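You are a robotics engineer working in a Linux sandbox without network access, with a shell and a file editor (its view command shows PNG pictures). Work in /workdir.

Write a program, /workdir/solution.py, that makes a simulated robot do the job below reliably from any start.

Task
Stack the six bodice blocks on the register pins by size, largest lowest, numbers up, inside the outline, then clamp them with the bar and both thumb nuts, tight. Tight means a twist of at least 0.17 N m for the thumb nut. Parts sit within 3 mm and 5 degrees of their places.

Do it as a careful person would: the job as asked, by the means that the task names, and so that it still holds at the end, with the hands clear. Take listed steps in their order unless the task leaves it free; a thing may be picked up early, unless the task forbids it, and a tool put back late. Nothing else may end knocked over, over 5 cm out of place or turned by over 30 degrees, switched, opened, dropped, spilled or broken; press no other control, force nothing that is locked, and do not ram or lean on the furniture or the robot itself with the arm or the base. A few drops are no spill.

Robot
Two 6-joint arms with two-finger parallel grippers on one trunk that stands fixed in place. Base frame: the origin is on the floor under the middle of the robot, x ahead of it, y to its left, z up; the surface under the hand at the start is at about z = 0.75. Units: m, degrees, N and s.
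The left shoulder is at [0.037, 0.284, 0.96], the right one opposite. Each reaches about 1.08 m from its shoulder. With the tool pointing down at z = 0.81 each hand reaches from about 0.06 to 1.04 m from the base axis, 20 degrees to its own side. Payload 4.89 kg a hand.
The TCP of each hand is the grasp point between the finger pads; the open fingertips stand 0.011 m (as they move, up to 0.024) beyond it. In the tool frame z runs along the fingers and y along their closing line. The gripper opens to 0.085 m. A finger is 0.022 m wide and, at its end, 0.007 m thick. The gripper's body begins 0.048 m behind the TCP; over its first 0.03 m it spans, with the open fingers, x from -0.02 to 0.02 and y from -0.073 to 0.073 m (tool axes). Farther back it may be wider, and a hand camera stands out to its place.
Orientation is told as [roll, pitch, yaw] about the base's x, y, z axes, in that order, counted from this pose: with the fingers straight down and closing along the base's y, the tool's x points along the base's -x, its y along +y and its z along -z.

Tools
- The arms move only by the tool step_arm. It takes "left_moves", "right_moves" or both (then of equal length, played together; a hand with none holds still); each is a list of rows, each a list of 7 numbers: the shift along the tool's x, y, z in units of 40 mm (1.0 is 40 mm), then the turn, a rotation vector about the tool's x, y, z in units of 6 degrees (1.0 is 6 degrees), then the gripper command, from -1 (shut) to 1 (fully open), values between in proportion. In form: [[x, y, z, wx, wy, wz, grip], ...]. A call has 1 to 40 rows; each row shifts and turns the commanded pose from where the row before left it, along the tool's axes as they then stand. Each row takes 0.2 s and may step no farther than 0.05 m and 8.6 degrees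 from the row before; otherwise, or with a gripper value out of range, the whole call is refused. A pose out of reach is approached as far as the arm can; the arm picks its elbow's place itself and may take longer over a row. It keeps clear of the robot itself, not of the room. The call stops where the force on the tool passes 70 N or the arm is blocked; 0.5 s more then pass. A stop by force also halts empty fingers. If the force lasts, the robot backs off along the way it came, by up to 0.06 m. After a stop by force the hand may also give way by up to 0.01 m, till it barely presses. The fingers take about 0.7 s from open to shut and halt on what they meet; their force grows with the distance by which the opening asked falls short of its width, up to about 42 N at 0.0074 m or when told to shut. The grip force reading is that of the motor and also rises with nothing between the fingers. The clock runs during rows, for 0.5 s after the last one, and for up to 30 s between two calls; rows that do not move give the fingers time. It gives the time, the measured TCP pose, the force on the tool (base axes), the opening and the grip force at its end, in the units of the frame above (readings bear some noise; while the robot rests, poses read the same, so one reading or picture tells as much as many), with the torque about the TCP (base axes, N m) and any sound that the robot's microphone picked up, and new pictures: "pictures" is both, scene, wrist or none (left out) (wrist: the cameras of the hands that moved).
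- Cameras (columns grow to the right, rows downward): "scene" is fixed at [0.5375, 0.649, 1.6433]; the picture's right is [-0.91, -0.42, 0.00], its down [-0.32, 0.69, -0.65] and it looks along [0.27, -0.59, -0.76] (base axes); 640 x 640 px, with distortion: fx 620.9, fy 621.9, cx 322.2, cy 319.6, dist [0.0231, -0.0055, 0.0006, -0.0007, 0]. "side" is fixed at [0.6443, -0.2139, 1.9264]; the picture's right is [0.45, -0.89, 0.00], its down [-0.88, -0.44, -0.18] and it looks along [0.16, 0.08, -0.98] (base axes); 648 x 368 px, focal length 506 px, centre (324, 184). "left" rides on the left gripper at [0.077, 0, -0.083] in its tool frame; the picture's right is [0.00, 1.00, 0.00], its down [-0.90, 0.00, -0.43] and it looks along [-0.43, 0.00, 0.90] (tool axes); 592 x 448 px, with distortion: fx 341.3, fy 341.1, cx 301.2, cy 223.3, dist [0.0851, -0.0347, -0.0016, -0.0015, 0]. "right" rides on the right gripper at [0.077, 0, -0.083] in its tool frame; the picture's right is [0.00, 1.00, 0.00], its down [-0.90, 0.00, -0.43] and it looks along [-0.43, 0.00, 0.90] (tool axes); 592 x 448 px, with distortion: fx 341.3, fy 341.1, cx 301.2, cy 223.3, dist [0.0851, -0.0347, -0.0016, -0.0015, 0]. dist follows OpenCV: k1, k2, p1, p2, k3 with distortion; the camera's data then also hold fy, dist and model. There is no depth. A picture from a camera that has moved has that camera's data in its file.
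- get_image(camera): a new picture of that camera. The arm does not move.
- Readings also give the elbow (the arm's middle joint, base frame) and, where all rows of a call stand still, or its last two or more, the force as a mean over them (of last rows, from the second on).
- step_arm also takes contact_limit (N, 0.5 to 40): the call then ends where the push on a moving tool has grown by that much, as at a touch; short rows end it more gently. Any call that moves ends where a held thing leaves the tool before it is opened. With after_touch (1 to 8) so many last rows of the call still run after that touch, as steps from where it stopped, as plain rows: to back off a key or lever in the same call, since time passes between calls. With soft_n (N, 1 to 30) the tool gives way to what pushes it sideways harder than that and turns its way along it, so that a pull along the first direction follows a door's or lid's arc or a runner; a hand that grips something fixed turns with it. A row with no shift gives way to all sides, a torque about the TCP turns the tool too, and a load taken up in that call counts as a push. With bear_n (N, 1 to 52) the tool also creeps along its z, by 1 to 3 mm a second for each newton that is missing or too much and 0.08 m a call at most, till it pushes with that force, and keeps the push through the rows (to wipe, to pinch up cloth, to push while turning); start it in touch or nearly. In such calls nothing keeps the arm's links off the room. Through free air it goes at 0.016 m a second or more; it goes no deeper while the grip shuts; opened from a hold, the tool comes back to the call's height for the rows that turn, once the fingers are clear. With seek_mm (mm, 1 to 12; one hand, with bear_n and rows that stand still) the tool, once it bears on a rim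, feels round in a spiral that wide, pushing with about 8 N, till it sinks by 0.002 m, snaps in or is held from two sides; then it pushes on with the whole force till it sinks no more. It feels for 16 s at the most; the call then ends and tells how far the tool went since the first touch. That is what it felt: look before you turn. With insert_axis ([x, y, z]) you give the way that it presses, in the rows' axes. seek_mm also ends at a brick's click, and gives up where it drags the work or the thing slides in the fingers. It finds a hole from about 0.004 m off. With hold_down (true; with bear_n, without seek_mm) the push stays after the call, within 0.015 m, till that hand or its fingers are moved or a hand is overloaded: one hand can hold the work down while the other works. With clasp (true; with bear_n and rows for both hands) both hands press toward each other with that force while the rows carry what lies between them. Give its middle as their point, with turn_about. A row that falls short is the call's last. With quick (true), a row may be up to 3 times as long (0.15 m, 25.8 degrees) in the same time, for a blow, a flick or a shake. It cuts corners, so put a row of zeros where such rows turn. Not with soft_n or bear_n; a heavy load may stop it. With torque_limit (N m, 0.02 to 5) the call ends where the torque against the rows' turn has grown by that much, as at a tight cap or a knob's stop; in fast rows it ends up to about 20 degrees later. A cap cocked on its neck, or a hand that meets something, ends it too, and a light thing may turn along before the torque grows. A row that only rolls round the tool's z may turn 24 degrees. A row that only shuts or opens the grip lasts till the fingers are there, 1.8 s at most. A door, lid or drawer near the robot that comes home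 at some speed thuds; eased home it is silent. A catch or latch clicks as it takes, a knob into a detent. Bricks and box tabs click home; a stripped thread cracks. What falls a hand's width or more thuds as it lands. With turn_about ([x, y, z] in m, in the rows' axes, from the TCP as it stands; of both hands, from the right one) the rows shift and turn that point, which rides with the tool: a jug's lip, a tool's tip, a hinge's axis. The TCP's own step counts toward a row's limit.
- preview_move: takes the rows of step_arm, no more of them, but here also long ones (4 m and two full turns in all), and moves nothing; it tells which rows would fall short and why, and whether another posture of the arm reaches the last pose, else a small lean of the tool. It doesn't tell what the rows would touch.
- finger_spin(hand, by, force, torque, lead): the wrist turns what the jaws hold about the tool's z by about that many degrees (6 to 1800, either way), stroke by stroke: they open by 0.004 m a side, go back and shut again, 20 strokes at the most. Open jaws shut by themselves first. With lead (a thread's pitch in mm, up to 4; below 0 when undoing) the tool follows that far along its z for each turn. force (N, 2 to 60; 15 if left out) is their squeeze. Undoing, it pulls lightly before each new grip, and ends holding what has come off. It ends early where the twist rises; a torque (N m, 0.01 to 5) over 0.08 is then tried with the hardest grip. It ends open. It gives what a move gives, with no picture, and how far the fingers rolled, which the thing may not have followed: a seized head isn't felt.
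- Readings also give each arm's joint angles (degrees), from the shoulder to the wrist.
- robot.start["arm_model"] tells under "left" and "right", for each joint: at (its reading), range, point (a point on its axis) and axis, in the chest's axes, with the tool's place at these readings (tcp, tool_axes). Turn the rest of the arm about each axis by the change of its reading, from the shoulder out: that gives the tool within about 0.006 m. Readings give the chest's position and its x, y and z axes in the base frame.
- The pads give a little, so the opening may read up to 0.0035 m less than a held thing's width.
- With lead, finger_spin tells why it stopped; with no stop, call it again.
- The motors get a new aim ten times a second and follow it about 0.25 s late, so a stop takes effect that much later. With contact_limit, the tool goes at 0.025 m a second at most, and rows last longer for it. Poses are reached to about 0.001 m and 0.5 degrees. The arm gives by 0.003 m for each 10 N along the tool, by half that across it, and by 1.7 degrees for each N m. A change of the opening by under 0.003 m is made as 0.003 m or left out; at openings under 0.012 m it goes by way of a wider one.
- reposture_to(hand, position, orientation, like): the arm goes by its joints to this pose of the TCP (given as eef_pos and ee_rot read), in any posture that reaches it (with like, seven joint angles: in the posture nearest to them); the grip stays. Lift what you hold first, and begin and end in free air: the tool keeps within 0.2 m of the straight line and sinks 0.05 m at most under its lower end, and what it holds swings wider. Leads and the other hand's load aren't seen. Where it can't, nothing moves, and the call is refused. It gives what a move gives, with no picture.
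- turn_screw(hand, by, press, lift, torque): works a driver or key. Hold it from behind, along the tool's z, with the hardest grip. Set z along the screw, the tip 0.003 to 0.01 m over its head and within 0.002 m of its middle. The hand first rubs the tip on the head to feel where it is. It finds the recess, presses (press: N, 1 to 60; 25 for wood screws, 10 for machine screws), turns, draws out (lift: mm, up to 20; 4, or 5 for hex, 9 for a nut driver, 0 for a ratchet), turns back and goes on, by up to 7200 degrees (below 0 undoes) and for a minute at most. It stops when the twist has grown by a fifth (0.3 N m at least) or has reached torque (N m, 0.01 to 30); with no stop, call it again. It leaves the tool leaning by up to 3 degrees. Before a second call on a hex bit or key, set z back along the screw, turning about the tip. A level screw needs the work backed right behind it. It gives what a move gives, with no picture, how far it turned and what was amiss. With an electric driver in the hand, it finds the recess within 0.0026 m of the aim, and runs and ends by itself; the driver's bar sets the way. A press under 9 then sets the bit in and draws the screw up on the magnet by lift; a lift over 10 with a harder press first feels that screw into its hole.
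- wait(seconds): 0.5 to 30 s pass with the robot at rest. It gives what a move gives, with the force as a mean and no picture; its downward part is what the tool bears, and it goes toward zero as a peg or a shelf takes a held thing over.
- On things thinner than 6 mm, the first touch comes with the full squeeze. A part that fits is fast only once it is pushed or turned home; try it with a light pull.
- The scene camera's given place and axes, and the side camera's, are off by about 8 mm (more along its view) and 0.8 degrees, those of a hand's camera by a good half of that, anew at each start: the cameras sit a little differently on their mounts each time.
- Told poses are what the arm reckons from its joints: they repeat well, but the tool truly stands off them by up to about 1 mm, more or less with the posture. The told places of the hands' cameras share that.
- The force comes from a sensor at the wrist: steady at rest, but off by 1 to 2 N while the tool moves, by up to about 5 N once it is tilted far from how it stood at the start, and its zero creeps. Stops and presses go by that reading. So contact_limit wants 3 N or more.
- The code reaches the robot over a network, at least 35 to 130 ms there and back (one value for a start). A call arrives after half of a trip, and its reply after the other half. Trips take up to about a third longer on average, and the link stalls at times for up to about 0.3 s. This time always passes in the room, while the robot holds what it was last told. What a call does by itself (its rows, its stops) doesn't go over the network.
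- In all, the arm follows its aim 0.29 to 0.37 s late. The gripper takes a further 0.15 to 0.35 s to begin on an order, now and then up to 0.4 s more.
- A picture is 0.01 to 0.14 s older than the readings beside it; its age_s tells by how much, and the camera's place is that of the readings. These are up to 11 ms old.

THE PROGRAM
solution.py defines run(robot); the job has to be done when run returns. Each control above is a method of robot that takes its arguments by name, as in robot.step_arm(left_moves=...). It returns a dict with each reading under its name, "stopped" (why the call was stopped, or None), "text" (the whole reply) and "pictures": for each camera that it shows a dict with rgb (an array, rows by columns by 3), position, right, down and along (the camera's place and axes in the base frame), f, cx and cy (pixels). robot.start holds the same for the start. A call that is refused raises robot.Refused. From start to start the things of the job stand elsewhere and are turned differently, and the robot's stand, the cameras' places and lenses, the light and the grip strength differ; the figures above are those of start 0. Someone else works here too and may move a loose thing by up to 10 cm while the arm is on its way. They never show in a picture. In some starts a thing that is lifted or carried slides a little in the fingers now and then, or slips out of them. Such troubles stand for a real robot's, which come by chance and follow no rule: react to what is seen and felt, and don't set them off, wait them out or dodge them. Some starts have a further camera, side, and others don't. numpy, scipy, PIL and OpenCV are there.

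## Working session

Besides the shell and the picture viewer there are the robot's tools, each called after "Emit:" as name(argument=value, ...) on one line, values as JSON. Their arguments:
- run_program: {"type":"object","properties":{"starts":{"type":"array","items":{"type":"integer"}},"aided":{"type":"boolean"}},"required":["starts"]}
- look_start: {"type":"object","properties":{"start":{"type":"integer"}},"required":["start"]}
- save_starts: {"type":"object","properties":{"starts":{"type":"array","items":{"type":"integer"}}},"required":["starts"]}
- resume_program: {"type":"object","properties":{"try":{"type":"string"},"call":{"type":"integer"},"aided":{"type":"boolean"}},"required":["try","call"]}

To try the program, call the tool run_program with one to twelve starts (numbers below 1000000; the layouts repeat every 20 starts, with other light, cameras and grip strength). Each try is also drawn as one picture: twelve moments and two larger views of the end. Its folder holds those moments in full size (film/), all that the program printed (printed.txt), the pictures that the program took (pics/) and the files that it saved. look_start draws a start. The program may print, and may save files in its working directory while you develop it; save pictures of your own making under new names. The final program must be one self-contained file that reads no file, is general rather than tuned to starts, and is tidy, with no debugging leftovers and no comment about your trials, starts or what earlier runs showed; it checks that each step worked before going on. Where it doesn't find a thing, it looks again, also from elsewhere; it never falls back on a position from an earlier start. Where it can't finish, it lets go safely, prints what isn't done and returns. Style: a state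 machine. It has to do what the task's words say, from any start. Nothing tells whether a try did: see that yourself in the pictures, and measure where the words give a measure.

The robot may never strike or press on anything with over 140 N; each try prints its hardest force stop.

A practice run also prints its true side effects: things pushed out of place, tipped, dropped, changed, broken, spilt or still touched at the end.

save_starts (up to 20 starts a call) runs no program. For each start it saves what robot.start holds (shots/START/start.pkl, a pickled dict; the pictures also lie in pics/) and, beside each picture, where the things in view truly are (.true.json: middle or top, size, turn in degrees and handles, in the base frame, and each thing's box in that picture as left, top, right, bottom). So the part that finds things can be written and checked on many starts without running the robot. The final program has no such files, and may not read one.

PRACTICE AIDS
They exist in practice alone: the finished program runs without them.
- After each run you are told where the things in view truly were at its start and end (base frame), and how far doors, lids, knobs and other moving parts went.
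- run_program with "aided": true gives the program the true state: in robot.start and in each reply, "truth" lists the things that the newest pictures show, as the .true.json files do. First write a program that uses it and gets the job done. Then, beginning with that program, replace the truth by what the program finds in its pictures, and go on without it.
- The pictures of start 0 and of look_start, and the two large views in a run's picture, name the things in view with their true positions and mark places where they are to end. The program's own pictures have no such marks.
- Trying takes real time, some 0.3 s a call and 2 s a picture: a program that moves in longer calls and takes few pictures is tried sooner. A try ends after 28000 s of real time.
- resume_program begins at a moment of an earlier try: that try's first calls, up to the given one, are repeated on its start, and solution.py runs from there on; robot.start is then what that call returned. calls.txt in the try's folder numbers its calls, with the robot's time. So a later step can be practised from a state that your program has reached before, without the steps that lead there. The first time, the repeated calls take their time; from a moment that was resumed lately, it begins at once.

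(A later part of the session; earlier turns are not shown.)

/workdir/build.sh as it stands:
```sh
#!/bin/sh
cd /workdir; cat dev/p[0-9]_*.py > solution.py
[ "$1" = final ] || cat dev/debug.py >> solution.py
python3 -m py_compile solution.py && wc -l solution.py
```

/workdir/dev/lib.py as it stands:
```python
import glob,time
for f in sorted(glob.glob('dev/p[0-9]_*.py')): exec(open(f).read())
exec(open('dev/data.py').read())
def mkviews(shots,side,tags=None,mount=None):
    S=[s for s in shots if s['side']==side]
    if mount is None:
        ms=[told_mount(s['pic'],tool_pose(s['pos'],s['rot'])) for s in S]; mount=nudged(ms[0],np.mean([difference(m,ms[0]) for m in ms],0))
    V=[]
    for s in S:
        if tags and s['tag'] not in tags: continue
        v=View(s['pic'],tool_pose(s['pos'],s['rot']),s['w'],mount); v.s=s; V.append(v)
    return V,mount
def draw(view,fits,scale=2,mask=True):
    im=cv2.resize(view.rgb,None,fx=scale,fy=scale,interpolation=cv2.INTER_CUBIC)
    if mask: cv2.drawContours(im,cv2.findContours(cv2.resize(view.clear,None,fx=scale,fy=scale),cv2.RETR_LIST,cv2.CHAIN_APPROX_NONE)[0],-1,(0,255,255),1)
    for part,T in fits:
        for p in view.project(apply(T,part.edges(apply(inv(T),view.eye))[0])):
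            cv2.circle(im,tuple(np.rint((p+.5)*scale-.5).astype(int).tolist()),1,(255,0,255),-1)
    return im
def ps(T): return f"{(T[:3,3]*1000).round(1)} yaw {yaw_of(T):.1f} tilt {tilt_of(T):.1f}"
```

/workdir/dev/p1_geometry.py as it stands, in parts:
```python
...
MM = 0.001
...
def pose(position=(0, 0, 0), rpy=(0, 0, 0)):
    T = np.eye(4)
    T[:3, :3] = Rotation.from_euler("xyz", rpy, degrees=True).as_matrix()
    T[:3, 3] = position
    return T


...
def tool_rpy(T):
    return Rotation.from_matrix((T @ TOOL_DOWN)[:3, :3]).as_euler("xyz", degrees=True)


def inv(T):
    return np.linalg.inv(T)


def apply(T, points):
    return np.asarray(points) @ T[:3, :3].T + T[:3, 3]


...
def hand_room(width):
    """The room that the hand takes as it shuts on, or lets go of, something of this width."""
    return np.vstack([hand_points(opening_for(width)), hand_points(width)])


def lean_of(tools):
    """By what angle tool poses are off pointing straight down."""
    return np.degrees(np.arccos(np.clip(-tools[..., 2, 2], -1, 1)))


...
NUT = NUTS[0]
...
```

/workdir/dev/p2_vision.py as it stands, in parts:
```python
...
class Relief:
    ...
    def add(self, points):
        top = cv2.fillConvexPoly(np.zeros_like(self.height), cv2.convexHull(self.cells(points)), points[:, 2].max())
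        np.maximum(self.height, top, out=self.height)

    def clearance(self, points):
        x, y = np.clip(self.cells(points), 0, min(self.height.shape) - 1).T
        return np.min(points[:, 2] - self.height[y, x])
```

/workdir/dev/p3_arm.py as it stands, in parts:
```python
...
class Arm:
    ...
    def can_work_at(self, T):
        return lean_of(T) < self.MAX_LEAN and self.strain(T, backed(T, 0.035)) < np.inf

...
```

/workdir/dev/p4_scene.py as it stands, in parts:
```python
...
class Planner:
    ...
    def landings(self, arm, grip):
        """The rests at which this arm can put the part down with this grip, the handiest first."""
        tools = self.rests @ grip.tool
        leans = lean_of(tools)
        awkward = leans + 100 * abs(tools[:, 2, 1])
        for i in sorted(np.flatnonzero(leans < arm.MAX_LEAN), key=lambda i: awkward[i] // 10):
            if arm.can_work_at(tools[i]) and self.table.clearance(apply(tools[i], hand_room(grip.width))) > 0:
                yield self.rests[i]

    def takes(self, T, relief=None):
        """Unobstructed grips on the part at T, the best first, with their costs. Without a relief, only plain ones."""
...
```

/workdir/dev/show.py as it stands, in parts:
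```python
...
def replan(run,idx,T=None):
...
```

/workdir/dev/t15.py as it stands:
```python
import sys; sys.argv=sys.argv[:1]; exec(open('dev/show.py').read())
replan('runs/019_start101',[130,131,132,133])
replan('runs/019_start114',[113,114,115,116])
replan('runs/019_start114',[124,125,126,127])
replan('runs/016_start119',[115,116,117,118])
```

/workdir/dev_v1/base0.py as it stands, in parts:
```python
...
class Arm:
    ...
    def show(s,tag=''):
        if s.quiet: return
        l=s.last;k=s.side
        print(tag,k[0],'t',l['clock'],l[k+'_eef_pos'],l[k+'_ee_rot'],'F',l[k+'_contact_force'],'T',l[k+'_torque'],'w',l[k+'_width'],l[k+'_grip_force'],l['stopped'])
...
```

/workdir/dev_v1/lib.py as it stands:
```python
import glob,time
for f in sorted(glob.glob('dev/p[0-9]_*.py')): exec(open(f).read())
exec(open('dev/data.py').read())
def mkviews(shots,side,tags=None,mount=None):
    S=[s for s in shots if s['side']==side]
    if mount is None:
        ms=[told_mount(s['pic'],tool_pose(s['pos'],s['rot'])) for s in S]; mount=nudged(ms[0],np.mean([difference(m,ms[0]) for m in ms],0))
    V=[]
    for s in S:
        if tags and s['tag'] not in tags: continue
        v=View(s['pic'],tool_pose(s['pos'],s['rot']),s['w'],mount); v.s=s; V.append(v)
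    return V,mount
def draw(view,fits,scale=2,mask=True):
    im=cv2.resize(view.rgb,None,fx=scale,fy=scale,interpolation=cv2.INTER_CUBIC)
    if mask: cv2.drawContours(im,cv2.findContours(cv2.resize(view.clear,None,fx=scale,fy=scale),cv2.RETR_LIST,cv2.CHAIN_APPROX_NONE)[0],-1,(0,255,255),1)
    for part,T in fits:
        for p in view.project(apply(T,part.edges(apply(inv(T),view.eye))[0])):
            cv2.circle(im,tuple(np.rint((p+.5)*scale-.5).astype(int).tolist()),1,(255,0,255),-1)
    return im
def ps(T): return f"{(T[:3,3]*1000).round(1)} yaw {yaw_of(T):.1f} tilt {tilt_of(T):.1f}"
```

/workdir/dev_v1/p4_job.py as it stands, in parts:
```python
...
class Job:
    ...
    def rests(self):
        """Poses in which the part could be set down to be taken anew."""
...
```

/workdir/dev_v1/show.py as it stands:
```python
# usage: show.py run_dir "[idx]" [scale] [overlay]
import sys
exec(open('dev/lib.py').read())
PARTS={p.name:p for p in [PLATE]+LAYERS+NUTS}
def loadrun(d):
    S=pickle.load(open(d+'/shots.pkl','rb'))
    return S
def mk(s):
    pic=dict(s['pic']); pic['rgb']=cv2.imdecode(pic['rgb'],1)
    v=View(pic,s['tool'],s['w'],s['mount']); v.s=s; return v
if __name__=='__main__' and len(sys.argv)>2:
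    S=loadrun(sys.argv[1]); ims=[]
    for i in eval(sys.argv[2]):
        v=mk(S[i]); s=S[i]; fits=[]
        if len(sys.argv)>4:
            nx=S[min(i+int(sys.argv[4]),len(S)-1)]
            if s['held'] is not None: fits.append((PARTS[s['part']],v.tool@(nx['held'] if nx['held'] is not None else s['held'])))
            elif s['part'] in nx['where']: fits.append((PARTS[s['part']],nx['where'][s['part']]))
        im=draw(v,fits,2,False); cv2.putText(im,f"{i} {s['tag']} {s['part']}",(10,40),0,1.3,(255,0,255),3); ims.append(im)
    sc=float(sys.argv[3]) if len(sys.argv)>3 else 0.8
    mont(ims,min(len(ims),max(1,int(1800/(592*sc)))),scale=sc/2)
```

```bash
cd /workdir && cat > dev/t18.py <<'EOF'
import sys; sys.argv=sys.argv[:1]; exec(open('dev/show.py').read())
sc,P,p,V,relief=replan('runs/019_start114',[124,125,126,127])
T=sc.where[NUT]; arm=P.arms[0]; seen=set()
for c,g in P.takes(T,relief):
    key=tuple((inv(pose(rpy=(0,0,tool_rpy(g.tool)[2])))@g.tool)[:3,3].round(4))+(round(lean_of(g.tool)),)
    if lean_of(g.tool)<147 and key not in seen:
        seen.add(key); tools=P.rests@g.tool; ok=np.flatnonzero((lean_of(tools)<56)&(abs(tools[:,2,1])<0.05))
        cl=[(P.table.clearance(apply(tools[i],hand_room(g.width)))*1000,arm.can_work_at(tools[i])) for i in ok]
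        print(round(c),key,'pick',tool_rpy(T@g.tool).round(),len(ok),max(cl) if cl else None, sum(x[1] for x in cl))
EOF
python3 dev/t18.py
```

```text
runs/019_start114 first thumb nut True [774.6   1.4 760.9] yaw 179.9 tilt 175.7 1.3s
  plan 19.3s None
78 (np.float64(-0.0103), np.float64(-0.0), np.float64(-0.0247), 142) pick [  -0.  -33. -150.] 96 (np.float64(-0.8134455857417011), np.True_) 50
81 (np.float64(-0.0062), np.float64(-0.0), np.float64(-0.026), 142) pick [  -0.  -33. -150.] 96 (np.float64(-4.900001090419659), np.True_) 46
82 (np.float64(-0.0053), np.float64(-0.0), np.float64(-0.0248), 142) pick [  -0.  -33. -150.] 96 (np.float64(-5.813143233932783), np.True_) 45
82 (np.float64(-0.0071), np.float64(-0.0), np.float64(-0.0272), 142) pick [  -0.  -33. -150.] 96 (np.float64(-3.986858946906646), np.True_) 48
89 (np.float64(-0.0128), np.float64(0.0), np.float64(-0.0232), 135) pick [  -0.  -41. -150.] 96 (np.float64(0.33273477256190453), np.True_) 54
91 (np.float64(-0.0089), np.float64(0.0), np.float64(-0.025), 135) pick [  -0.  -41. -150.] 96 (np.float64(-3.5563525239641347), np.True_) 54
92 (np.float64(-0.0078), np.float64(0.0), np.float64(-0.0239), 135) pick [  -0.  -41. -150.] 96 (np.float64(-4.617012695743994), np.True_) 54
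93 (np.float64(-0.01), np.float64(0.0), np.float64(-0.026), 135) pick [  -0.  -41. -150.] 96 (np.float64(-2.4956923521843866), np.True_) 54
123 (np.float64(0.0151), np.float64(-0.0), np.float64(-0.0227), 120) pick [ 0. 56. 30.] 96 (np.float64(1.200958556463294), np.True_) 71
124 (np.float64(0.0128), np.float64(-0.0), np.float64(-0.0232), 135) pick [ 0. 41. 30.] 96 (np.float64(-6.314068970591613), np.True_) 61
125 (np.float64(0.0127), np.float64(-0.0), np.float64(-0.0246), 128) pick [ 0. 48. 30.] 96 (np.float64(-0.7565004994626312), np.True_) 66
125 (np.float64(0.0138), np.float64(-0.0), np.float64(-0.022), 120) pick [ 0. 56. 30.] 96 (np.float64(-0.09807954921337014), np.True_) 71
127 (np.float64(0.0115), np.float64(-0.0), np.float64(-0.0236), 128) pick [ 0. 48. 30.] 96 (np.float64(-1.9465305098994579), np.True_) 67
127 (np.float64(0.0125), np.float64(-0.0), np.float64(-0.0212), 120) pick [ 0. 56. 30.] 96 (np.float64(-1.3971176548900344), np.True_) 71
128 (np.float64(0.0053), np.float64(-0.0), np.float64(-0.0248), 142) pick [ 0. 33. 30.] 96 (np.float64(-30.17928370614875), np.True_) 45
128 (np.float64(0.0062), np.float64(-0.0), np.float64(-0.026), 142) pick [ 0. 33. 30.] 96 (np.float64(-29.266141562635628), np.True_) 46
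128 (np.float64(0.0103), np.float64(-0.0), np.float64(-0.0227), 128) pick [ 0. 48. 30.] 96 (np.float64(-3.1365605203362845), np.True_) 67
128 (np.float64(0.0112), np.float64(-0.0), np.float64(-0.0205), 120) pick [ 0. 56. 30.] 96 (np.float64(-2.6961557605666986), np.True_) 71
129 (np.float64(0.0103), np.float64(-0.0), np.float64(-0.0247), 142) pick [ 0. 33. 30.] 96 (np.float64(-25.17958605795767), np.True_) 54
130 (np.float64(0.0089), np.float64(-0.0), np.float64(-0.025), 135) pick [ 0. 41. 30.] 96 (np.float64(-10.203156267117652), np.True_) 61
130 (np.float64(0.0071), np.float64(-0.0), np.float64(-0.0272), 142) pick [ 0. 33. 30.] 96 (np.float64(-28.352999419122614), np.True_) 48
130 (np.float64(0.01), np.float64(-0.0), np.float64(-0.026), 135) pick [ 0. 41. 30.] 96 (np.float64(-9.142496095337904), np.True_) 61
131 (np.float64(0.0078), np.float64(-0.0), np.float64(-0.0239), 135) pick [ 0. 41. 30.] 96 (np.float64(-11.26381643889751), np.True_) 61
```

```bash
cd /workdir && python3 - <<'EOF'
p='dev/p4_scene.py'; s=open(p).read()
s=s.replace('''        """The rests at which this arm can put the part down with this grip, the handiest first."""''','''        """The rests at which this arm can put the part down with this grip, the handiest first. A fingertip
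        may touch down a little before the part does."""''')
s=s.replace("self.table.clearance(apply(tools[i], hand_room(grip.width))) > 0:","self.table.clearance(apply(tools[i], hand)) > -3 * MM:")
s=s.replace("        tools = self.rests @ grip.tool\n","        tools, hand = self.rests @ grip.tool, hand_room(grip.width)\n")
open(p,'w').write(s)
EOF
python3 dev/t15.py && ./build.sh
```

```text
runs/019_start101 second thumb nut True [790.1  20.1 759.9] yaw 180.0 tilt 177.8 1.4s
  plan 6.0s ('left', 'cost 58', 'grip', array([-180.,   45., -135.]), array([  7.1,   7.1, -26. ]), 'tool', array([  3., -46., -47.]), ('[831.7   8.  771. ] yaw 120.0 tilt 90.0', array([   0.,   45., -150.])))
runs/019_start114 first thumb nut True [702.9  69.3 760.2] yaw -180.0 tilt 178.2 1.3s
  plan 4.5s ('left', 'cost 54', 'grip', array([180.,  38., -30.]), array([ -8.9,   5.1, -24.7]), 'tool', array([  -0.,  -36., -150.]), ('[782.5   6.8 771. ] yaw 105.0 tilt 90.0', array([   0.,   52., -165.])))
runs/019_start114 first thumb nut True [774.6   1.4 760.9] yaw 179.9 tilt 175.7 1.4s
  plan 4.2s ('left', 'cost 54', 'grip', array([180.,  38., -45.]), array([ -7.3,   7.3, -24.7]), 'tool', array([   1.,  -33., -136.]), ('[782.5   6.8 771. ] yaw 105.0 tilt 90.0', array([   0.,   52., -165.])))
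runs/016_start119 second thumb nut True [617.5 -92.3 759.5] yaw 180.0 tilt 176.7 1.5s
  plan 6.4s ('left', 'cost 58', 'grip', array([180.,  45., -90.]), array([  0.,  10., -26.]), 'tool', array([  1., -42., -91.]), ('[732.1 -94.3 771. ] yaw 90.0 tilt 90.0', array([   0.,   45., -180.])))
1576 solution.py
```

Emit:
run_program(starts=[101,114,116,118,120,122,124,125,127,128,129,130])

```text
start 101: the program ran to its end; ended at 1134 s after 334 calls; force stops 0; side effects: none; picture: runs/022_start101/film.png
truly, at the start (base frame, m): register plate middle [0.829, 0.19, 0.785], turned -98.0 degrees; bodice block middle [0.872, 0.431, 0.77], turned -89.0 degrees; bodice block middle [0.829, 0.05, 0.77], turned -92.0 degrees; bodice block middle [0.878, 0.343, 0.77], turned -85.0 degrees; bodice block middle [0.827, -0.134, 0.77], turned -91.0 degrees; bodice block middle [0.861, 0.527, 0.77], turned -84.0 degrees; bodice block middle [0.826, -0.038, 0.77], turned -87.0 degrees; clamp bar middle [0.768, 0.384, 0.771], turned 4.0 degrees; thumb nut middle [0.707, 0.095, 0.766], turned 170.0 degrees; thumb nut middle [0.678, -0.025, 0.762], turned -92.0 degrees; top rail middle [0.738, -0.325, 0.772], turned -90.0 degrees; binding reel middle [0.841, -0.296, 0.786], turned 0.0 degrees; binding reel middle [0.841, -0.242, 0.786], turned 0.0 degrees; binding reel middle [0.841, -0.35, 0.786], turned 0.0 degrees; reel parts board middle [0.798, -0.35, 0.758], turned -90.0 degrees; end knob middle [0.738, -0.468, 0.769], turned -90.0 degrees
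truly, at the end (base frame, m): register plate middle [0.829, 0.191, 0.785], turned -98.0 degrees; bodice block middle [0.836, 0.189, 0.769], turned -98.0 degrees; bodice block middle [0.836, 0.191, 0.775], turned -98.0 degrees; bodice block middle [0.836, 0.191, 0.781], turned -98.0 degrees; bodice block middle [0.835, 0.191, 0.787], turned -98.0 degrees; bodice block middle [0.835, 0.192, 0.793], turned -98.0 degrees; bodice block middle [0.835, 0.193, 0.799], turned -98.0 degrees; clamp bar middle [0.828, 0.201, 0.806], turned -98.0 degrees; thumb nut middle [0.801, 0.205, 0.817], turned 155.0 degrees; thumb nut middle [0.854, 0.197, 0.817], turned 9.0 degrees; end knob middle [0.738, -0.468, 0.769], turned -90.0 degrees; top rail middle [0.738, -0.325, 0.772], turned -90.0 degrees
Done: the stack is clamped and both nuts are tight.

start 114: the program ran to its end; ended at 1427 s after 451 calls; force stops 0; side effects: none; picture: runs/022_start114/film.png
truly, at the start (base frame, m): register plate middle [0.908, 0.192, 0.785], turned 87.0 degrees; bodice block middle [0.798, 0.443, 0.77], turned -93.0 degrees; bodice block middle [0.779, 0.05, 0.77], turned -92.0 degrees; bodice block middle [0.797, 0.354, 0.77], turned -89.0 degrees; bodice block middle [0.777, -0.134, 0.77], turned -91.0 degrees; bodice block middle [0.796, 0.539, 0.77], turned -88.0 degrees; bodice block middle [0.776, -0.038, 0.77], turned -87.0 degrees; clamp bar middle [0.691, 0.404, 0.771], turned 0.0 degrees; thumb nut middle [0.672, 0.043, 0.766], turned -90.0 degrees; thumb nut middle [0.62, 0.041, 0.757], turned -86.0 degrees; top rail middle [0.688, -0.325, 0.772], turned -90.0 degrees; binding reel middle [0.791, -0.242, 0.786], turned 0.0 degrees; binding reel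 middle [0.791, -0.296, 0.786], turned 0.0 degrees; binding reel middle [0.791, -0.35, 0.786], turned 0.0 degrees; reel parts board middle [0.748, -0.35, 0.758], turned -90.0 degrees; end knob middle [0.688, -0.468, 0.769], turned -90.0 degrees
truly, at the end (base frame, m): register plate middle [0.907, 0.191, 0.785], turned 87.0 degrees; bodice block middle [0.899, 0.192, 0.769], turned 87.0 degrees; bodice block middle [0.9, 0.191, 0.775], turned 87.0 degrees; bodice block middle [0.9, 0.191, 0.781], turned 87.0 degrees; bodice block middle [0.901, 0.189, 0.787], turned 87.0 degrees; bodice block middle [0.901, 0.189, 0.793], turned 87.0 degrees; bodice block middle [0.903, 0.189, 0.799], turned 87.0 degrees; clamp bar middle [0.91, 0.181, 0.806], turned -94.0 degrees; thumb nut middle [0.937, 0.18, 0.817], turned -67.0 degrees; thumb nut middle [0.883, 0.183, 0.817], turned 38.0 degrees; end knob middle [0.688, -0.468, 0.769], turned -90.0 degrees; top rail middle [0.688, -0.325, 0.772], turned -90.0 degrees; binding reel middle [0.791, -0.458, 0.786], turned 0.0 degrees; bar parts board middle [0.765, 0.444, 0.758], turned -90.0 degrees; binding reel middle [0.791, -0.404, 0.786], turned 0.0 degrees; reel parts board middle [0.748, -0.35, 0.758], turned -90.0 degrees
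align: the left arm did not get there: stopped in row 1 (left hand): the held thing left the tool; the commanded pose is now the measured one
align: the left arm did not get there: stopped in row 8 (left hand): the held thing left the tool; the commanded pose is now the measured one
Done: the stack is clamped and both nuts are tight.

start 116: the program ran to its end; ended at 1140 s after 344 calls; force stops 0; side effects: none; picture: runs/022_start116/film.png
truly, at the start (base frame, m): register plate middle [0.833, 0.248, 0.785], turned -92.0 degrees; bodice block middle [0.803, 0.481, 0.77], turned -93.0 degrees; bodice block middle [0.829, 0.1, 0.77], turned -92.0 degrees; bodice block middle [0.803, 0.392, 0.77], turned -89.0 degrees; bodice block middle [0.827, -0.084, 0.77], turned -91.0 degrees; bodice block middle [0.8, 0.577, 0.77], turned -88.0 degrees; bodice block middle [0.826, 0.012, 0.77], turned -87.0 degrees; clamp bar middle [0.696, 0.441, 0.771], turned 0.0 degrees; thumb nut middle [0.707, 0.156, 0.761], turned 160.0 degrees; thumb nut middle [0.679, -0.028, 0.757], turned -99.0 degrees; top rail middle [0.738, -0.275, 0.772], turned -90.0 degrees; bar parts board middle [0.771, 0.482, 0.758], turned -90.0 degrees; binding reel middle [0.841, -0.192, 0.786], turned 0.0 degrees; binding reel middle [0.841, -0.246, 0.786], turned 0.0 degrees; nut parts board middle [0.798, 0.008, 0.758], turned -90.0 degrees; binding reel middle [0.841, -0.3, 0.786], turned 0.0 degrees
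truly, at the end (base frame, m): register plate middle [0.832, 0.249, 0.785], turned -92.0 degrees; bodice block middle [0.841, 0.248, 0.769], turned -91.0 degrees; bodice block middle [0.84, 0.249, 0.775], turned -91.0 degrees; bodice block middle [0.84, 0.249, 0.781], turned -91.0 degrees; bodice block middle [0.838, 0.251, 0.787], turned -92.0 degrees; bodice block middle [0.838, 0.251, 0.793], turned -92.0 degrees; bodice block middle [0.838, 0.252, 0.799], turned -91.0 degrees; clamp bar middle [0.83, 0.259, 0.806], turned -91.0 degrees; thumb nut middle [0.803, 0.259, 0.817], turned 45.0 degrees; thumb nut middle [0.857, 0.258, 0.817], turned -116.0 degrees; end knob middle [0.738, -0.418, 0.769], turned -90.0 degrees; bar parts board middle [0.771, 0.482, 0.758], turned -90.0 degrees; top rail middle [0.738, -0.275, 0.772], turned -90.0 degrees
Done: the stack is clamped and both nuts are tight.

start 118: the program ran to its end; ended at 1126 s after 338 calls; force stops 0; side effects: none; picture: runs/022_start118/film.png
truly, at the start (base frame, m): register plate middle [0.79, 0.14, 0.785], turned -90.0 degrees; bodice block middle [0.797, 0.367, 0.77], turned -96.0 degrees; bodice block middle [0.779, 0.0, 0.77], turned -92.0 degrees; bodice block middle [0.791, 0.279, 0.77], turned -92.0 degrees; bodice block middle [0.777, -0.184, 0.77], turned -91.0 degrees; bodice block middle [0.799, 0.463, 0.77], turned -91.0 degrees; bodice block middle [0.776, -0.088, 0.77], turned -87.0 degrees; clamp bar middle [0.688, 0.334, 0.771], turned -3.0 degrees; thumb nut middle [0.641, 0.174, 0.757], turned -34.0 degrees; thumb nut middle [0.623, -0.094, 0.757], turned 66.0 degrees; top rail middle [0.688, -0.375, 0.772], turned -90.0 degrees; bar parts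 board middle [0.765, 0.37, 0.758], turned -93.0 degrees; binding reel middle [0.791, -0.292, 0.786], turned 0.0 degrees; binding reel middle [0.791, -0.346, 0.786], turned 0.0 degrees; binding reel middle [0.791, -0.4, 0.786], turned 0.0 degrees; reel parts board middle [0.748, -0.4, 0.758], turned -90.0 degrees
truly, at the end (base frame, m): register plate middle [0.789, 0.14, 0.785], turned -90.0 degrees; bodice block middle [0.797, 0.139, 0.769], turned -90.0 degrees; bodice block middle [0.797, 0.141, 0.775], turned -90.0 degrees; bodice block middle [0.796, 0.142, 0.781], turned -90.0 degrees; bodice block middle [0.796, 0.141, 0.787], turned -90.0 degrees; bodice block middle [0.794, 0.142, 0.793], turned -91.0 degrees; bodice block middle [0.794, 0.143, 0.799], turned -90.0 degrees; clamp bar middle [0.786, 0.15, 0.806], turned -90.0 degrees; thumb nut middle [0.813, 0.15, 0.817], turned -48.0 degrees; thumb nut middle [0.759, 0.15, 0.817], turned 47.0 degrees; end knob middle [0.688, -0.518, 0.769], turned -90.0 degrees; top rail middle [0.688, -0.375, 0.772], turned -90.0 degrees; binding reel middle [0.791, -0.508, 0.786], turned 0.0 degrees; binding reel middle [0.791, -0.454, 0.786], turned 0.0 degrees; reel parts board middle [0.748, -0.4, 0.758], turned -90.0 degrees; binding reel middle [0.791, -0.4, 0.786], turned 0.0 degrees
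Done: the stack is clamped and both nuts are tight.

start 120: the program ran to its end; ended at 1224 s after 332 calls; force stops 0; side effects: none; picture: runs/022_start120/film.png
truly, at the start (base frame, m): register plate middle [0.835, 0.092, 0.785], turned -94.0 degrees; bodice block middle [0.849, 0.32, 0.77], turned -92.0 degrees; bodice block middle [0.808, -0.05, 0.77], turned -91.0 degrees; bodice block middle [0.85, 0.232, 0.77], turned -88.0 degrees; bodice block middle [0.808, -0.233, 0.77], turned -90.0 degrees; bodice block middle [0.844, 0.417, 0.77], turned -87.0 degrees; bodice block middle [0.806, -0.138, 0.77], turned -86.0 degrees; clamp bar middle [0.743, 0.279, 0.771], turned 1.0 degrees; thumb nut middle [0.716, 0.107, 0.757], turned 68.0 degrees; thumb nut middle [0.705, -0.074, 0.766], turned -105.0 degrees; top rail middle [0.738, -0.425, 0.772], turned -90.0 degrees; binding reel middle [0.841, -0.342, 0.786], turned 0.0 degrees; binding reel middle [0.841, -0.396, 0.786], turned 0.0 degrees; binding reel middle [0.841, -0.45, 0.786], turned 0.0 degrees; reel parts board middle [0.798, -0.45, 0.758], turned -90.0 degrees; binding reel middle [0.841, -0.504, 0.786], turned 0.0 degrees
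truly, at the end (base frame, m): register plate middle [0.835, 0.092, 0.785], turned -93.0 degrees; bodice block middle [0.843, 0.091, 0.769], turned -93.0 degrees; bodice block middle [0.843, 0.092, 0.775], turned -93.0 degrees; bodice block middle [0.842, 0.093, 0.781], turned -93.0 degrees; bodice block middle [0.841, 0.093, 0.787], turned -94.0 degrees; bodice block middle [0.841, 0.094, 0.793], turned -94.0 degrees; bodice block middle [0.84, 0.095, 0.799], turned -94.0 degrees; clamp bar middle [0.832, 0.102, 0.806], turned 86.0 degrees; thumb nut middle [0.86, 0.1, 0.817], turned 55.0 degrees; thumb nut middle [0.806, 0.104, 0.817], turned -111.0 degrees; top rail middle [0.738, -0.425, 0.772], turned -90.0 degrees; end knob middle [0.738, -0.568, 0.769], turned -90.0 degrees; reel parts board middle [0.798, -0.45, 0.758], turned -90.0 degrees
Done: the stack is clamped and both nuts are tight.

start 122: the program ran to its end; ended at 1268 s after 406 calls; force stops 0; side effects: none; picture: runs/022_start122/film.png
truly, at the start (base frame, m): register plate middle [0.73, 0.08, 0.785], turned -90.0 degrees; bodice block middle [0.781, 0.33, 0.77], turned -86.0 degrees; bodice block middle [0.706, -0.054, 0.77], turned -91.0 degrees; bodice block middle [0.791, 0.242, 0.77], turned -82.0 degrees; bodice block middle [0.709, -0.237, 0.77], turned -90.0 degrees; bodice block middle [0.766, 0.426, 0.77], turned -81.0 degrees; bodice block middle [0.705, -0.142, 0.77], turned -86.0 degrees; clamp bar middle [0.679, 0.278, 0.771], turned 7.0 degrees; thumb nut middle [0.578, -0.077, 0.766], turned 139.0 degrees; thumb nut middle [0.629, -0.178, 0.766], turned -103.0 degrees; top rail middle [0.638, -0.425, 0.772], turned -90.0 degrees; binding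 reel middle [0.741, -0.396, 0.786], turned 0.0 degrees; binding reel middle [0.741, -0.342, 0.786], turned 0.0 degrees; binding reel middle [0.741, -0.45, 0.786], turned 0.0 degrees; reel parts board middle [0.698, -0.45, 0.758], turned -90.0 degrees; binding reel middle [0.741, -0.504, 0.786], turned 0.0 degrees
truly, at the end (base frame, m): register plate middle [0.73, 0.08, 0.785], turned -90.0 degrees; bodice block middle [0.737, 0.08, 0.769], turned -90.0 degrees; bodice block middle [0.738, 0.081, 0.775], turned -89.0 degrees; bodice block middle [0.736, 0.081, 0.781], turned -90.0 degrees; bodice block middle [0.736, 0.082, 0.787], turned -90.0 degrees; bodice block middle [0.735, 0.082, 0.793], turned -90.0 degrees; bodice block middle [0.735, 0.084, 0.799], turned -90.0 degrees; clamp bar middle [0.726, 0.09, 0.806], turned 89.0 degrees; thumb nut middle [0.7, 0.09, 0.817], turned 139.0 degrees; thumb nut middle [0.754, 0.09, 0.817], turned -101.0 degrees; top rail middle [0.638, -0.425, 0.772], turned -90.0 degrees; end knob middle [0.638, -0.568, 0.769], turned -90.0 degrees; reel parts board middle [0.698, -0.45, 0.758], turned -90.0 degrees; binding reel middle [0.741, -0.504, 0.786], turned 0.0 degrees; binding reel middle [0.741, -0.45, 0.786], turned 0.0 degrees; binding reel middle [0.741, -0.558, 0.786], turned 0.0 degrees
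Done: the stack is clamped and both nuts are tight.

start 124: the program ran to its end; ended at 1036 s after 487 calls; force stops 0; side effects: none; picture: runs/022_start124/film.png
truly, at the start (base frame, m): register plate middle [0.79, 0.19, 0.785], turned -90.0 degrees; bodice block middle [0.827, 0.428, 0.77], turned -87.0 degrees; bodice block middle [0.779, 0.05, 0.77], turned -92.0 degrees; bodice block middle [0.835, 0.34, 0.77], turned -83.0 degrees; bodice block middle [0.777, -0.134, 0.77], turned -91.0 degrees; bodice block middle [0.814, 0.524, 0.77], turned -82.0 degrees; bodice block middle [0.776, -0.038, 0.77], turned -87.0 degrees; clamp bar middle [0.724, 0.379, 0.771], turned 6.0 degrees; thumb nut middle [0.679, 0.158, 0.757], turned -94.0 degrees; thumb nut middle [0.63, 0.036, 0.757], turned 95.0 degrees; top rail middle [0.688, -0.325, 0.772], turned -90.0 degrees; nut parts board middle [0.748, -0.042, 0.758], turned -90.0 degrees; binding reel middle [0.791, -0.242, 0.786], turned 0.0 degrees; binding reel middle [0.791, -0.296, 0.786], turned 0.0 degrees; reel parts board middle [0.748, -0.35, 0.758], turned -90.0 degrees; binding reel middle [0.791, -0.35, 0.786], turned 0.0 degrees
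truly, at the end (base frame, m): register plate middle [0.656, 0.132, 0.79], turned -127.0 degrees; bodice block middle [0.663, 0.126, 0.774], turned -127.0 degrees; bodice block middle [0.662, 0.128, 0.78], turned -127.0 degrees; bodice block middle [0.662, 0.129, 0.786], turned -127.0 degrees; bodice block middle [0.662, 0.13, 0.792], turned -127.0 degrees; bodice block middle [0.662, 0.131, 0.798], turned -127.0 degrees; bodice block middle [0.662, 0.133, 0.804], turned -127.0 degrees; clamp bar middle [0.66, 0.143, 0.81], turned -127.0 degrees; thumb nut middle [0.831, 0.384, 0.766], turned 107.0 degrees; thumb nut middle [0.63, 0.036, 0.757], turned 95.0 degrees; end knob middle [0.688, -0.468, 0.769], turned -90.0 degrees; top rail middle [0.688, -0.325, 0.772], turned -90.0 degrees; binding reel middle [0.791, -0.458, 0.786], turned 0.0 degrees; binding reel middle [0.791, -0.404, 0.786], turned 0.0 degrees; reel parts board middle [0.748, -0.35, 0.758], turned -90.0 degrees; binding reel middle [0.791, -0.35, 0.786], turned 0.0 degrees
insert: the left arm did not get there: it fell short
Not done: the first thumb nut is not in place; the second thumb nut is not in place; the first thumb nut is not tight; the second thumb nut is not tight

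start 125: the program ran to its end; ended at 1150 s after 372 calls; force stops 0; side effects: none; picture: runs/022_start125/film.png
truly, at the start (base frame, m): register plate middle [0.74, 0.24, 0.785], turned -90.0 degrees; bodice block middle [0.762, 0.471, 0.77], turned -99.0 degrees; bodice block middle [0.726, 0.094, 0.77], turned -91.0 degrees; bodice block middle [0.752, 0.383, 0.77], turned -95.0 degrees; bodice block middle [0.727, -0.089, 0.77], turned -90.0 degrees; bodice block middle [0.769, 0.567, 0.77], turned -94.0 degrees; bodice block middle [0.725, 0.006, 0.77], turned -86.0 degrees; clamp bar middle [0.652, 0.444, 0.771], turned -6.0 degrees; thumb nut middle [0.616, 0.044, 0.766], turned 67.0 degrees; thumb nut middle [0.607, -0.04, 0.766], turned -17.0 degrees; bar parts board middle [0.73, 0.475, 0.758], turned -96.0 degrees; top rail middle [0.638, -0.275, 0.772], turned -90.0 degrees; binding reel middle [0.741, -0.192, 0.786], turned 0.0 degrees; binding reel middle [0.741, -0.246, 0.786], turned 0.0 degrees; nut parts board middle [0.697, 0.002, 0.758], turned -89.0 degrees; binding reel middle [0.741, -0.3, 0.786], turned 0.0 degrees
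truly, at the end (base frame, m): register plate middle [0.74, 0.24, 0.785], turned -90.0 degrees; bodice block middle [0.748, 0.24, 0.769], turned -89.0 degrees; bodice block middle [0.747, 0.24, 0.775], turned -90.0 degrees; bodice block middle [0.746, 0.242, 0.781], turned -89.0 degrees; bodice block middle [0.746, 0.242, 0.787], turned -90.0 degrees; bodice block middle [0.746, 0.242, 0.793], turned -90.0 degrees; bodice block middle [0.745, 0.244, 0.799], turned -90.0 degrees; clamp bar middle [0.737, 0.25, 0.806], turned -90.0 degrees; thumb nut middle [0.764, 0.25, 0.817], turned 88.0 degrees; thumb nut middle [0.71, 0.25, 0.817], turned -2.0 degrees; end knob middle [0.638, -0.418, 0.769], turned -90.0 degrees; binding reel middle [0.741, -0.408, 0.786], turned 0.0 degrees; bar parts board middle [0.73, 0.475, 0.758], turned -96.0 degrees; top rail middle [0.638, -0.275, 0.772], turned -90.0 degrees; binding reel middle [0.741, -0.354, 0.786], turned 0.0 degrees; reel rack base middle [0.75, -0.585, 0.767], turned -90.0 degrees
Done: the stack is clamped and both nuts are tight.

start 127: the program ran to its end; ended at 1291 s after 333 calls; force stops 0; side effects: none; picture: runs/022_start127/film.png
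truly, at the start (base frame, m): register plate middle [0.69, 0.09, 0.785], turned -90.0 degrees; bodice block middle [0.692, 0.313, 0.77], turned -96.0 degrees; bodice block middle [0.679, -0.05, 0.77], turned -92.0 degrees; bodice block middle [0.687, 0.224, 0.77], turned -92.0 degrees; bodice block middle [0.677, -0.234, 0.77], turned -91.0 degrees; bodice block middle [0.695, 0.409, 0.77], turned -91.0 degrees; bodice block middle [0.676, -0.138, 0.77], turned -87.0 degrees; clamp bar middle [0.583, 0.28, 0.771], turned -3.0 degrees; thumb nut middle [0.545, 0.129, 0.757], turned -127.0 degrees; thumb nut middle [0.527, -0.173, 0.757], turned 133.0 degrees; binding reel middle [0.691, -0.342, 0.786], turned 0.0 degrees; binding reel middle [0.691, -0.396, 0.786], turned 0.0 degrees; top rail middle [0.588, -0.425, 0.772], turned -90.0 degrees; binding reel middle [0.691, -0.45, 0.786], turned 0.0 degrees; nut parts board middle [0.648, -0.142, 0.758], turned -90.0 degrees; reel parts board middle [0.648, -0.45, 0.758], turned -90.0 degrees
truly, at the end (base frame, m): register plate middle [0.689, 0.09, 0.785], turned -90.0 degrees; bodice block middle [0.697, 0.09, 0.769], turned -90.0 degrees; bodice block middle [0.696, 0.09, 0.775], turned -90.0 degrees; bodice block middle [0.696, 0.091, 0.781], turned -91.0 degrees; bodice block middle [0.695, 0.092, 0.787], turned -90.0 degrees; bodice block middle [0.695, 0.093, 0.793], turned -90.0 degrees; bodice block middle [0.694, 0.094, 0.799], turned -90.0 degrees; clamp bar middle [0.686, 0.099, 0.806], turned -90.0 degrees; thumb nut middle [0.659, 0.1, 0.817], turned 155.0 degrees; thumb nut middle [0.713, 0.1, 0.817], turned 154.0 degrees; top rail middle [0.588, -0.425, 0.772], turned -90.0 degrees; end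 knob middle [0.588, -0.568, 0.769], turned -90.0 degrees; binding reel middle [0.691, -0.504, 0.786], turned 0.0 degrees; binding reel middle [0.691, -0.45, 0.786], turned 0.0 degrees; binding reel middle [0.691, -0.558, 0.786], turned 0.0 degrees; reel parts board middle [0.648, -0.45, 0.758], turned -90.0 degrees
Done: the stack is clamped and both nuts are tight.

start 128: the program ran to its end; ended at 1083 s after 331 calls; force stops 0; side effects: none; picture: runs/022_start128/film.png
truly, at the start (base frame, m): register plate middle [0.775, 0.091, 0.785], turned -86.0 degrees; bodice block middle [0.798, 0.33, 0.77], turned -93.0 degrees; bodice block middle [0.768, -0.06, 0.77], turned -94.0 degrees; bodice block middle [0.797, 0.241, 0.77], turned -89.0 degrees; bodice block middle [0.76, -0.243, 0.77], turned -93.0 degrees; bodice block middle [0.796, 0.426, 0.77], turned -88.0 degrees; bodice block middle [0.762, -0.148, 0.77], turned -89.0 degrees; clamp bar middle [0.691, 0.292, 0.771], turned 0.0 degrees; thumb nut middle [0.662, 0.043, 0.757], turned 16.0 degrees; thumb nut middle [0.681, -0.132, 0.766], turned -136.0 degrees; binding reel middle [0.791, -0.342, 0.786], turned 0.0 degrees; top rail middle [0.688, -0.425, 0.772], turned -90.0 degrees; binding reel middle [0.791, -0.396, 0.786], turned 0.0 degrees; binding reel middle [0.791, -0.45, 0.786], turned 0.0 degrees; reel parts board middle [0.748, -0.45, 0.758], turned -90.0 degrees; nut parts board middle [0.734, -0.151, 0.758], turned -92.0 degrees
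truly, at the end (base frame, m): register plate middle [0.775, 0.091, 0.785], turned -86.0 degrees; bodice block middle [0.782, 0.091, 0.769], turned -86.0 degrees; bodice block middle [0.782, 0.092, 0.775], turned -86.0 degrees; bodice block middle [0.781, 0.093, 0.781], turned -85.0 degrees; bodice block middle [0.781, 0.094, 0.787], turned -86.0 degrees; bodice block middle [0.78, 0.095, 0.793], turned -85.0 degrees; bodice block middle [0.78, 0.095, 0.799], turned -86.0 degrees; clamp bar middle [0.771, 0.101, 0.806], turned -87.0 degrees; thumb nut middle [0.744, 0.099, 0.817], turned 7.0 degrees; thumb nut middle [0.798, 0.103, 0.817], turned -130.0 degrees; top rail middle [0.688, -0.425, 0.772], turned -90.0 degrees; end knob middle [0.688, -0.568, 0.769], turned -90.0 degrees; reel parts board middle [0.748, -0.45, 0.758], turned -90.0 degrees; binding reel middle [0.791, -0.504, 0.786], turned 0.0 degrees; binding reel middle [0.791, -0.45, 0.786], turned 0.0 degrees; binding reel middle [0.791, -0.558, 0.786], turned 0.0 degrees
Done: the stack is clamped and both nuts are tight.

start 129: the program ran to its end; ended at 1180 s after 362 calls; force stops 0; side effects: none; picture: runs/022_start129/film.png
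truly, at the start (base frame, m): register plate middle [0.783, 0.242, 0.785], turned -93.0 degrees; bodice block middle [0.776, 0.472, 0.77], turned -95.0 degrees; bodice block middle [0.779, 0.1, 0.77], turned -92.0 degrees; bodice block middle [0.773, 0.384, 0.77], turned -91.0 degrees; bodice block middle [0.777, -0.084, 0.77], turned -91.0 degrees; bodice block middle [0.776, 0.569, 0.77], turned -90.0 degrees; bodice block middle [0.776, 0.012, 0.77], turned -87.0 degrees; clamp bar middle [0.668, 0.436, 0.771], turned -2.0 degrees; thumb nut middle [0.675, 0.14, 0.766], turned 97.0 degrees; thumb nut middle [0.621, 0.045, 0.757], turned 139.0 degrees; bar parts board middle [0.744, 0.474, 0.758], turned -92.0 degrees; top rail middle [0.688, -0.275, 0.772], turned -90.0 degrees; binding reel middle [0.791, -0.192, 0.786], turned 0.0 degrees; binding reel middle [0.791, -0.246, 0.786], turned 0.0 degrees; nut parts board middle [0.748, 0.008, 0.758], turned -90.0 degrees; binding reel middle [0.791, -0.3, 0.786], turned 0.0 degrees
truly, at the end (base frame, m): register plate middle [0.783, 0.242, 0.785], turned -93.0 degrees; bodice block middle [0.791, 0.242, 0.769], turned -93.0 degrees; bodice block middle [0.791, 0.243, 0.775], turned -93.0 degrees; bodice block middle [0.79, 0.244, 0.781], turned -92.0 degrees; bodice block middle [0.789, 0.244, 0.787], turned -92.0 degrees; bodice block middle [0.789, 0.245, 0.793], turned -92.0 degrees; bodice block middle [0.788, 0.246, 0.799], turned -93.0 degrees; clamp bar middle [0.78, 0.253, 0.806], turned -93.0 degrees; thumb nut middle [0.753, 0.254, 0.817], turned 87.0 degrees; thumb nut middle [0.807, 0.251, 0.817], turned 138.0 degrees; end knob middle [0.688, -0.418, 0.769], turned -90.0 degrees; bar parts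 board middle [0.744, 0.474, 0.758], turned -92.0 degrees; top rail middle [0.688, -0.275, 0.772], turned -90.0 degrees; binding reel middle [0.791, -0.408, 0.786], turned 0.0 degrees; binding reel middle [0.791, -0.354, 0.786], turned 0.0 degrees; reel rack base middle [0.8, -0.585, 0.767], turned -90.0 degrees
Done: the stack is clamped and both nuts are tight.

start 130: the program ran to its end; ended at 781 s after 374 calls; force stops 0; side effects: none; picture: runs/022_start130/film.png
truly, at the start (base frame, m): register plate middle [0.824, 0.138, 0.785], turned -94.0 degrees; bodice block middle [0.867, 0.377, 0.77], turned -87.0 degrees; bodice block middle [0.829, 0.0, 0.77], turned -92.0 degrees; bodice block middle [0.876, 0.289, 0.77], turned -83.0 degrees; bodice block middle [0.827, -0.184, 0.77], turned -91.0 degrees; bodice block middle [0.855, 0.473, 0.77], turned -82.0 degrees; bodice block middle [0.826, -0.088, 0.77], turned -87.0 degrees; clamp bar middle [0.765, 0.328, 0.771], turned 6.0 degrees; thumb nut middle [0.701, 0.137, 0.757], turned -65.0 degrees; thumb nut middle [0.702, -0.076, 0.766], turned -111.0 degrees; bar parts board middle [0.835, 0.375, 0.758], turned -84.0 degrees; top rail middle [0.738, -0.375, 0.772], turned -90.0 degrees
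truly, at the end (base frame, m): register plate middle [0.824, 0.138, 0.785], turned -94.0 degrees; bodice block middle [0.833, 0.137, 0.769], turned -94.0 degrees; bodice block middle [0.832, 0.137, 0.775], turned -94.0 degrees; bodice block middle [0.832, 0.139, 0.781], turned -94.0 degrees; bodice block middle [0.831, 0.14, 0.787], turned -94.0 degrees; bodice block middle [0.83, 0.141, 0.793], turned -94.0 degrees; bodice block middle [0.83, 0.141, 0.799], turned -94.0 degrees; clamp bar middle [0.765, 0.327, 0.771], turned 5.0 degrees; thumb nut middle [0.701, 0.137, 0.757], turned -65.0 degrees; thumb nut middle [0.702, -0.076, 0.766], turned -111.0 degrees; end knob middle [0.738, -0.518, 0.769], turned -90.0 degrees; top rail middle [0.738, -0.375, 0.772], turned -90.0 degrees
Not done: the clamp bar is not in place; the first thumb nut is not in place; the second thumb nut is not in place; the first thumb nut is not tight; the second thumb nut is not tight
```

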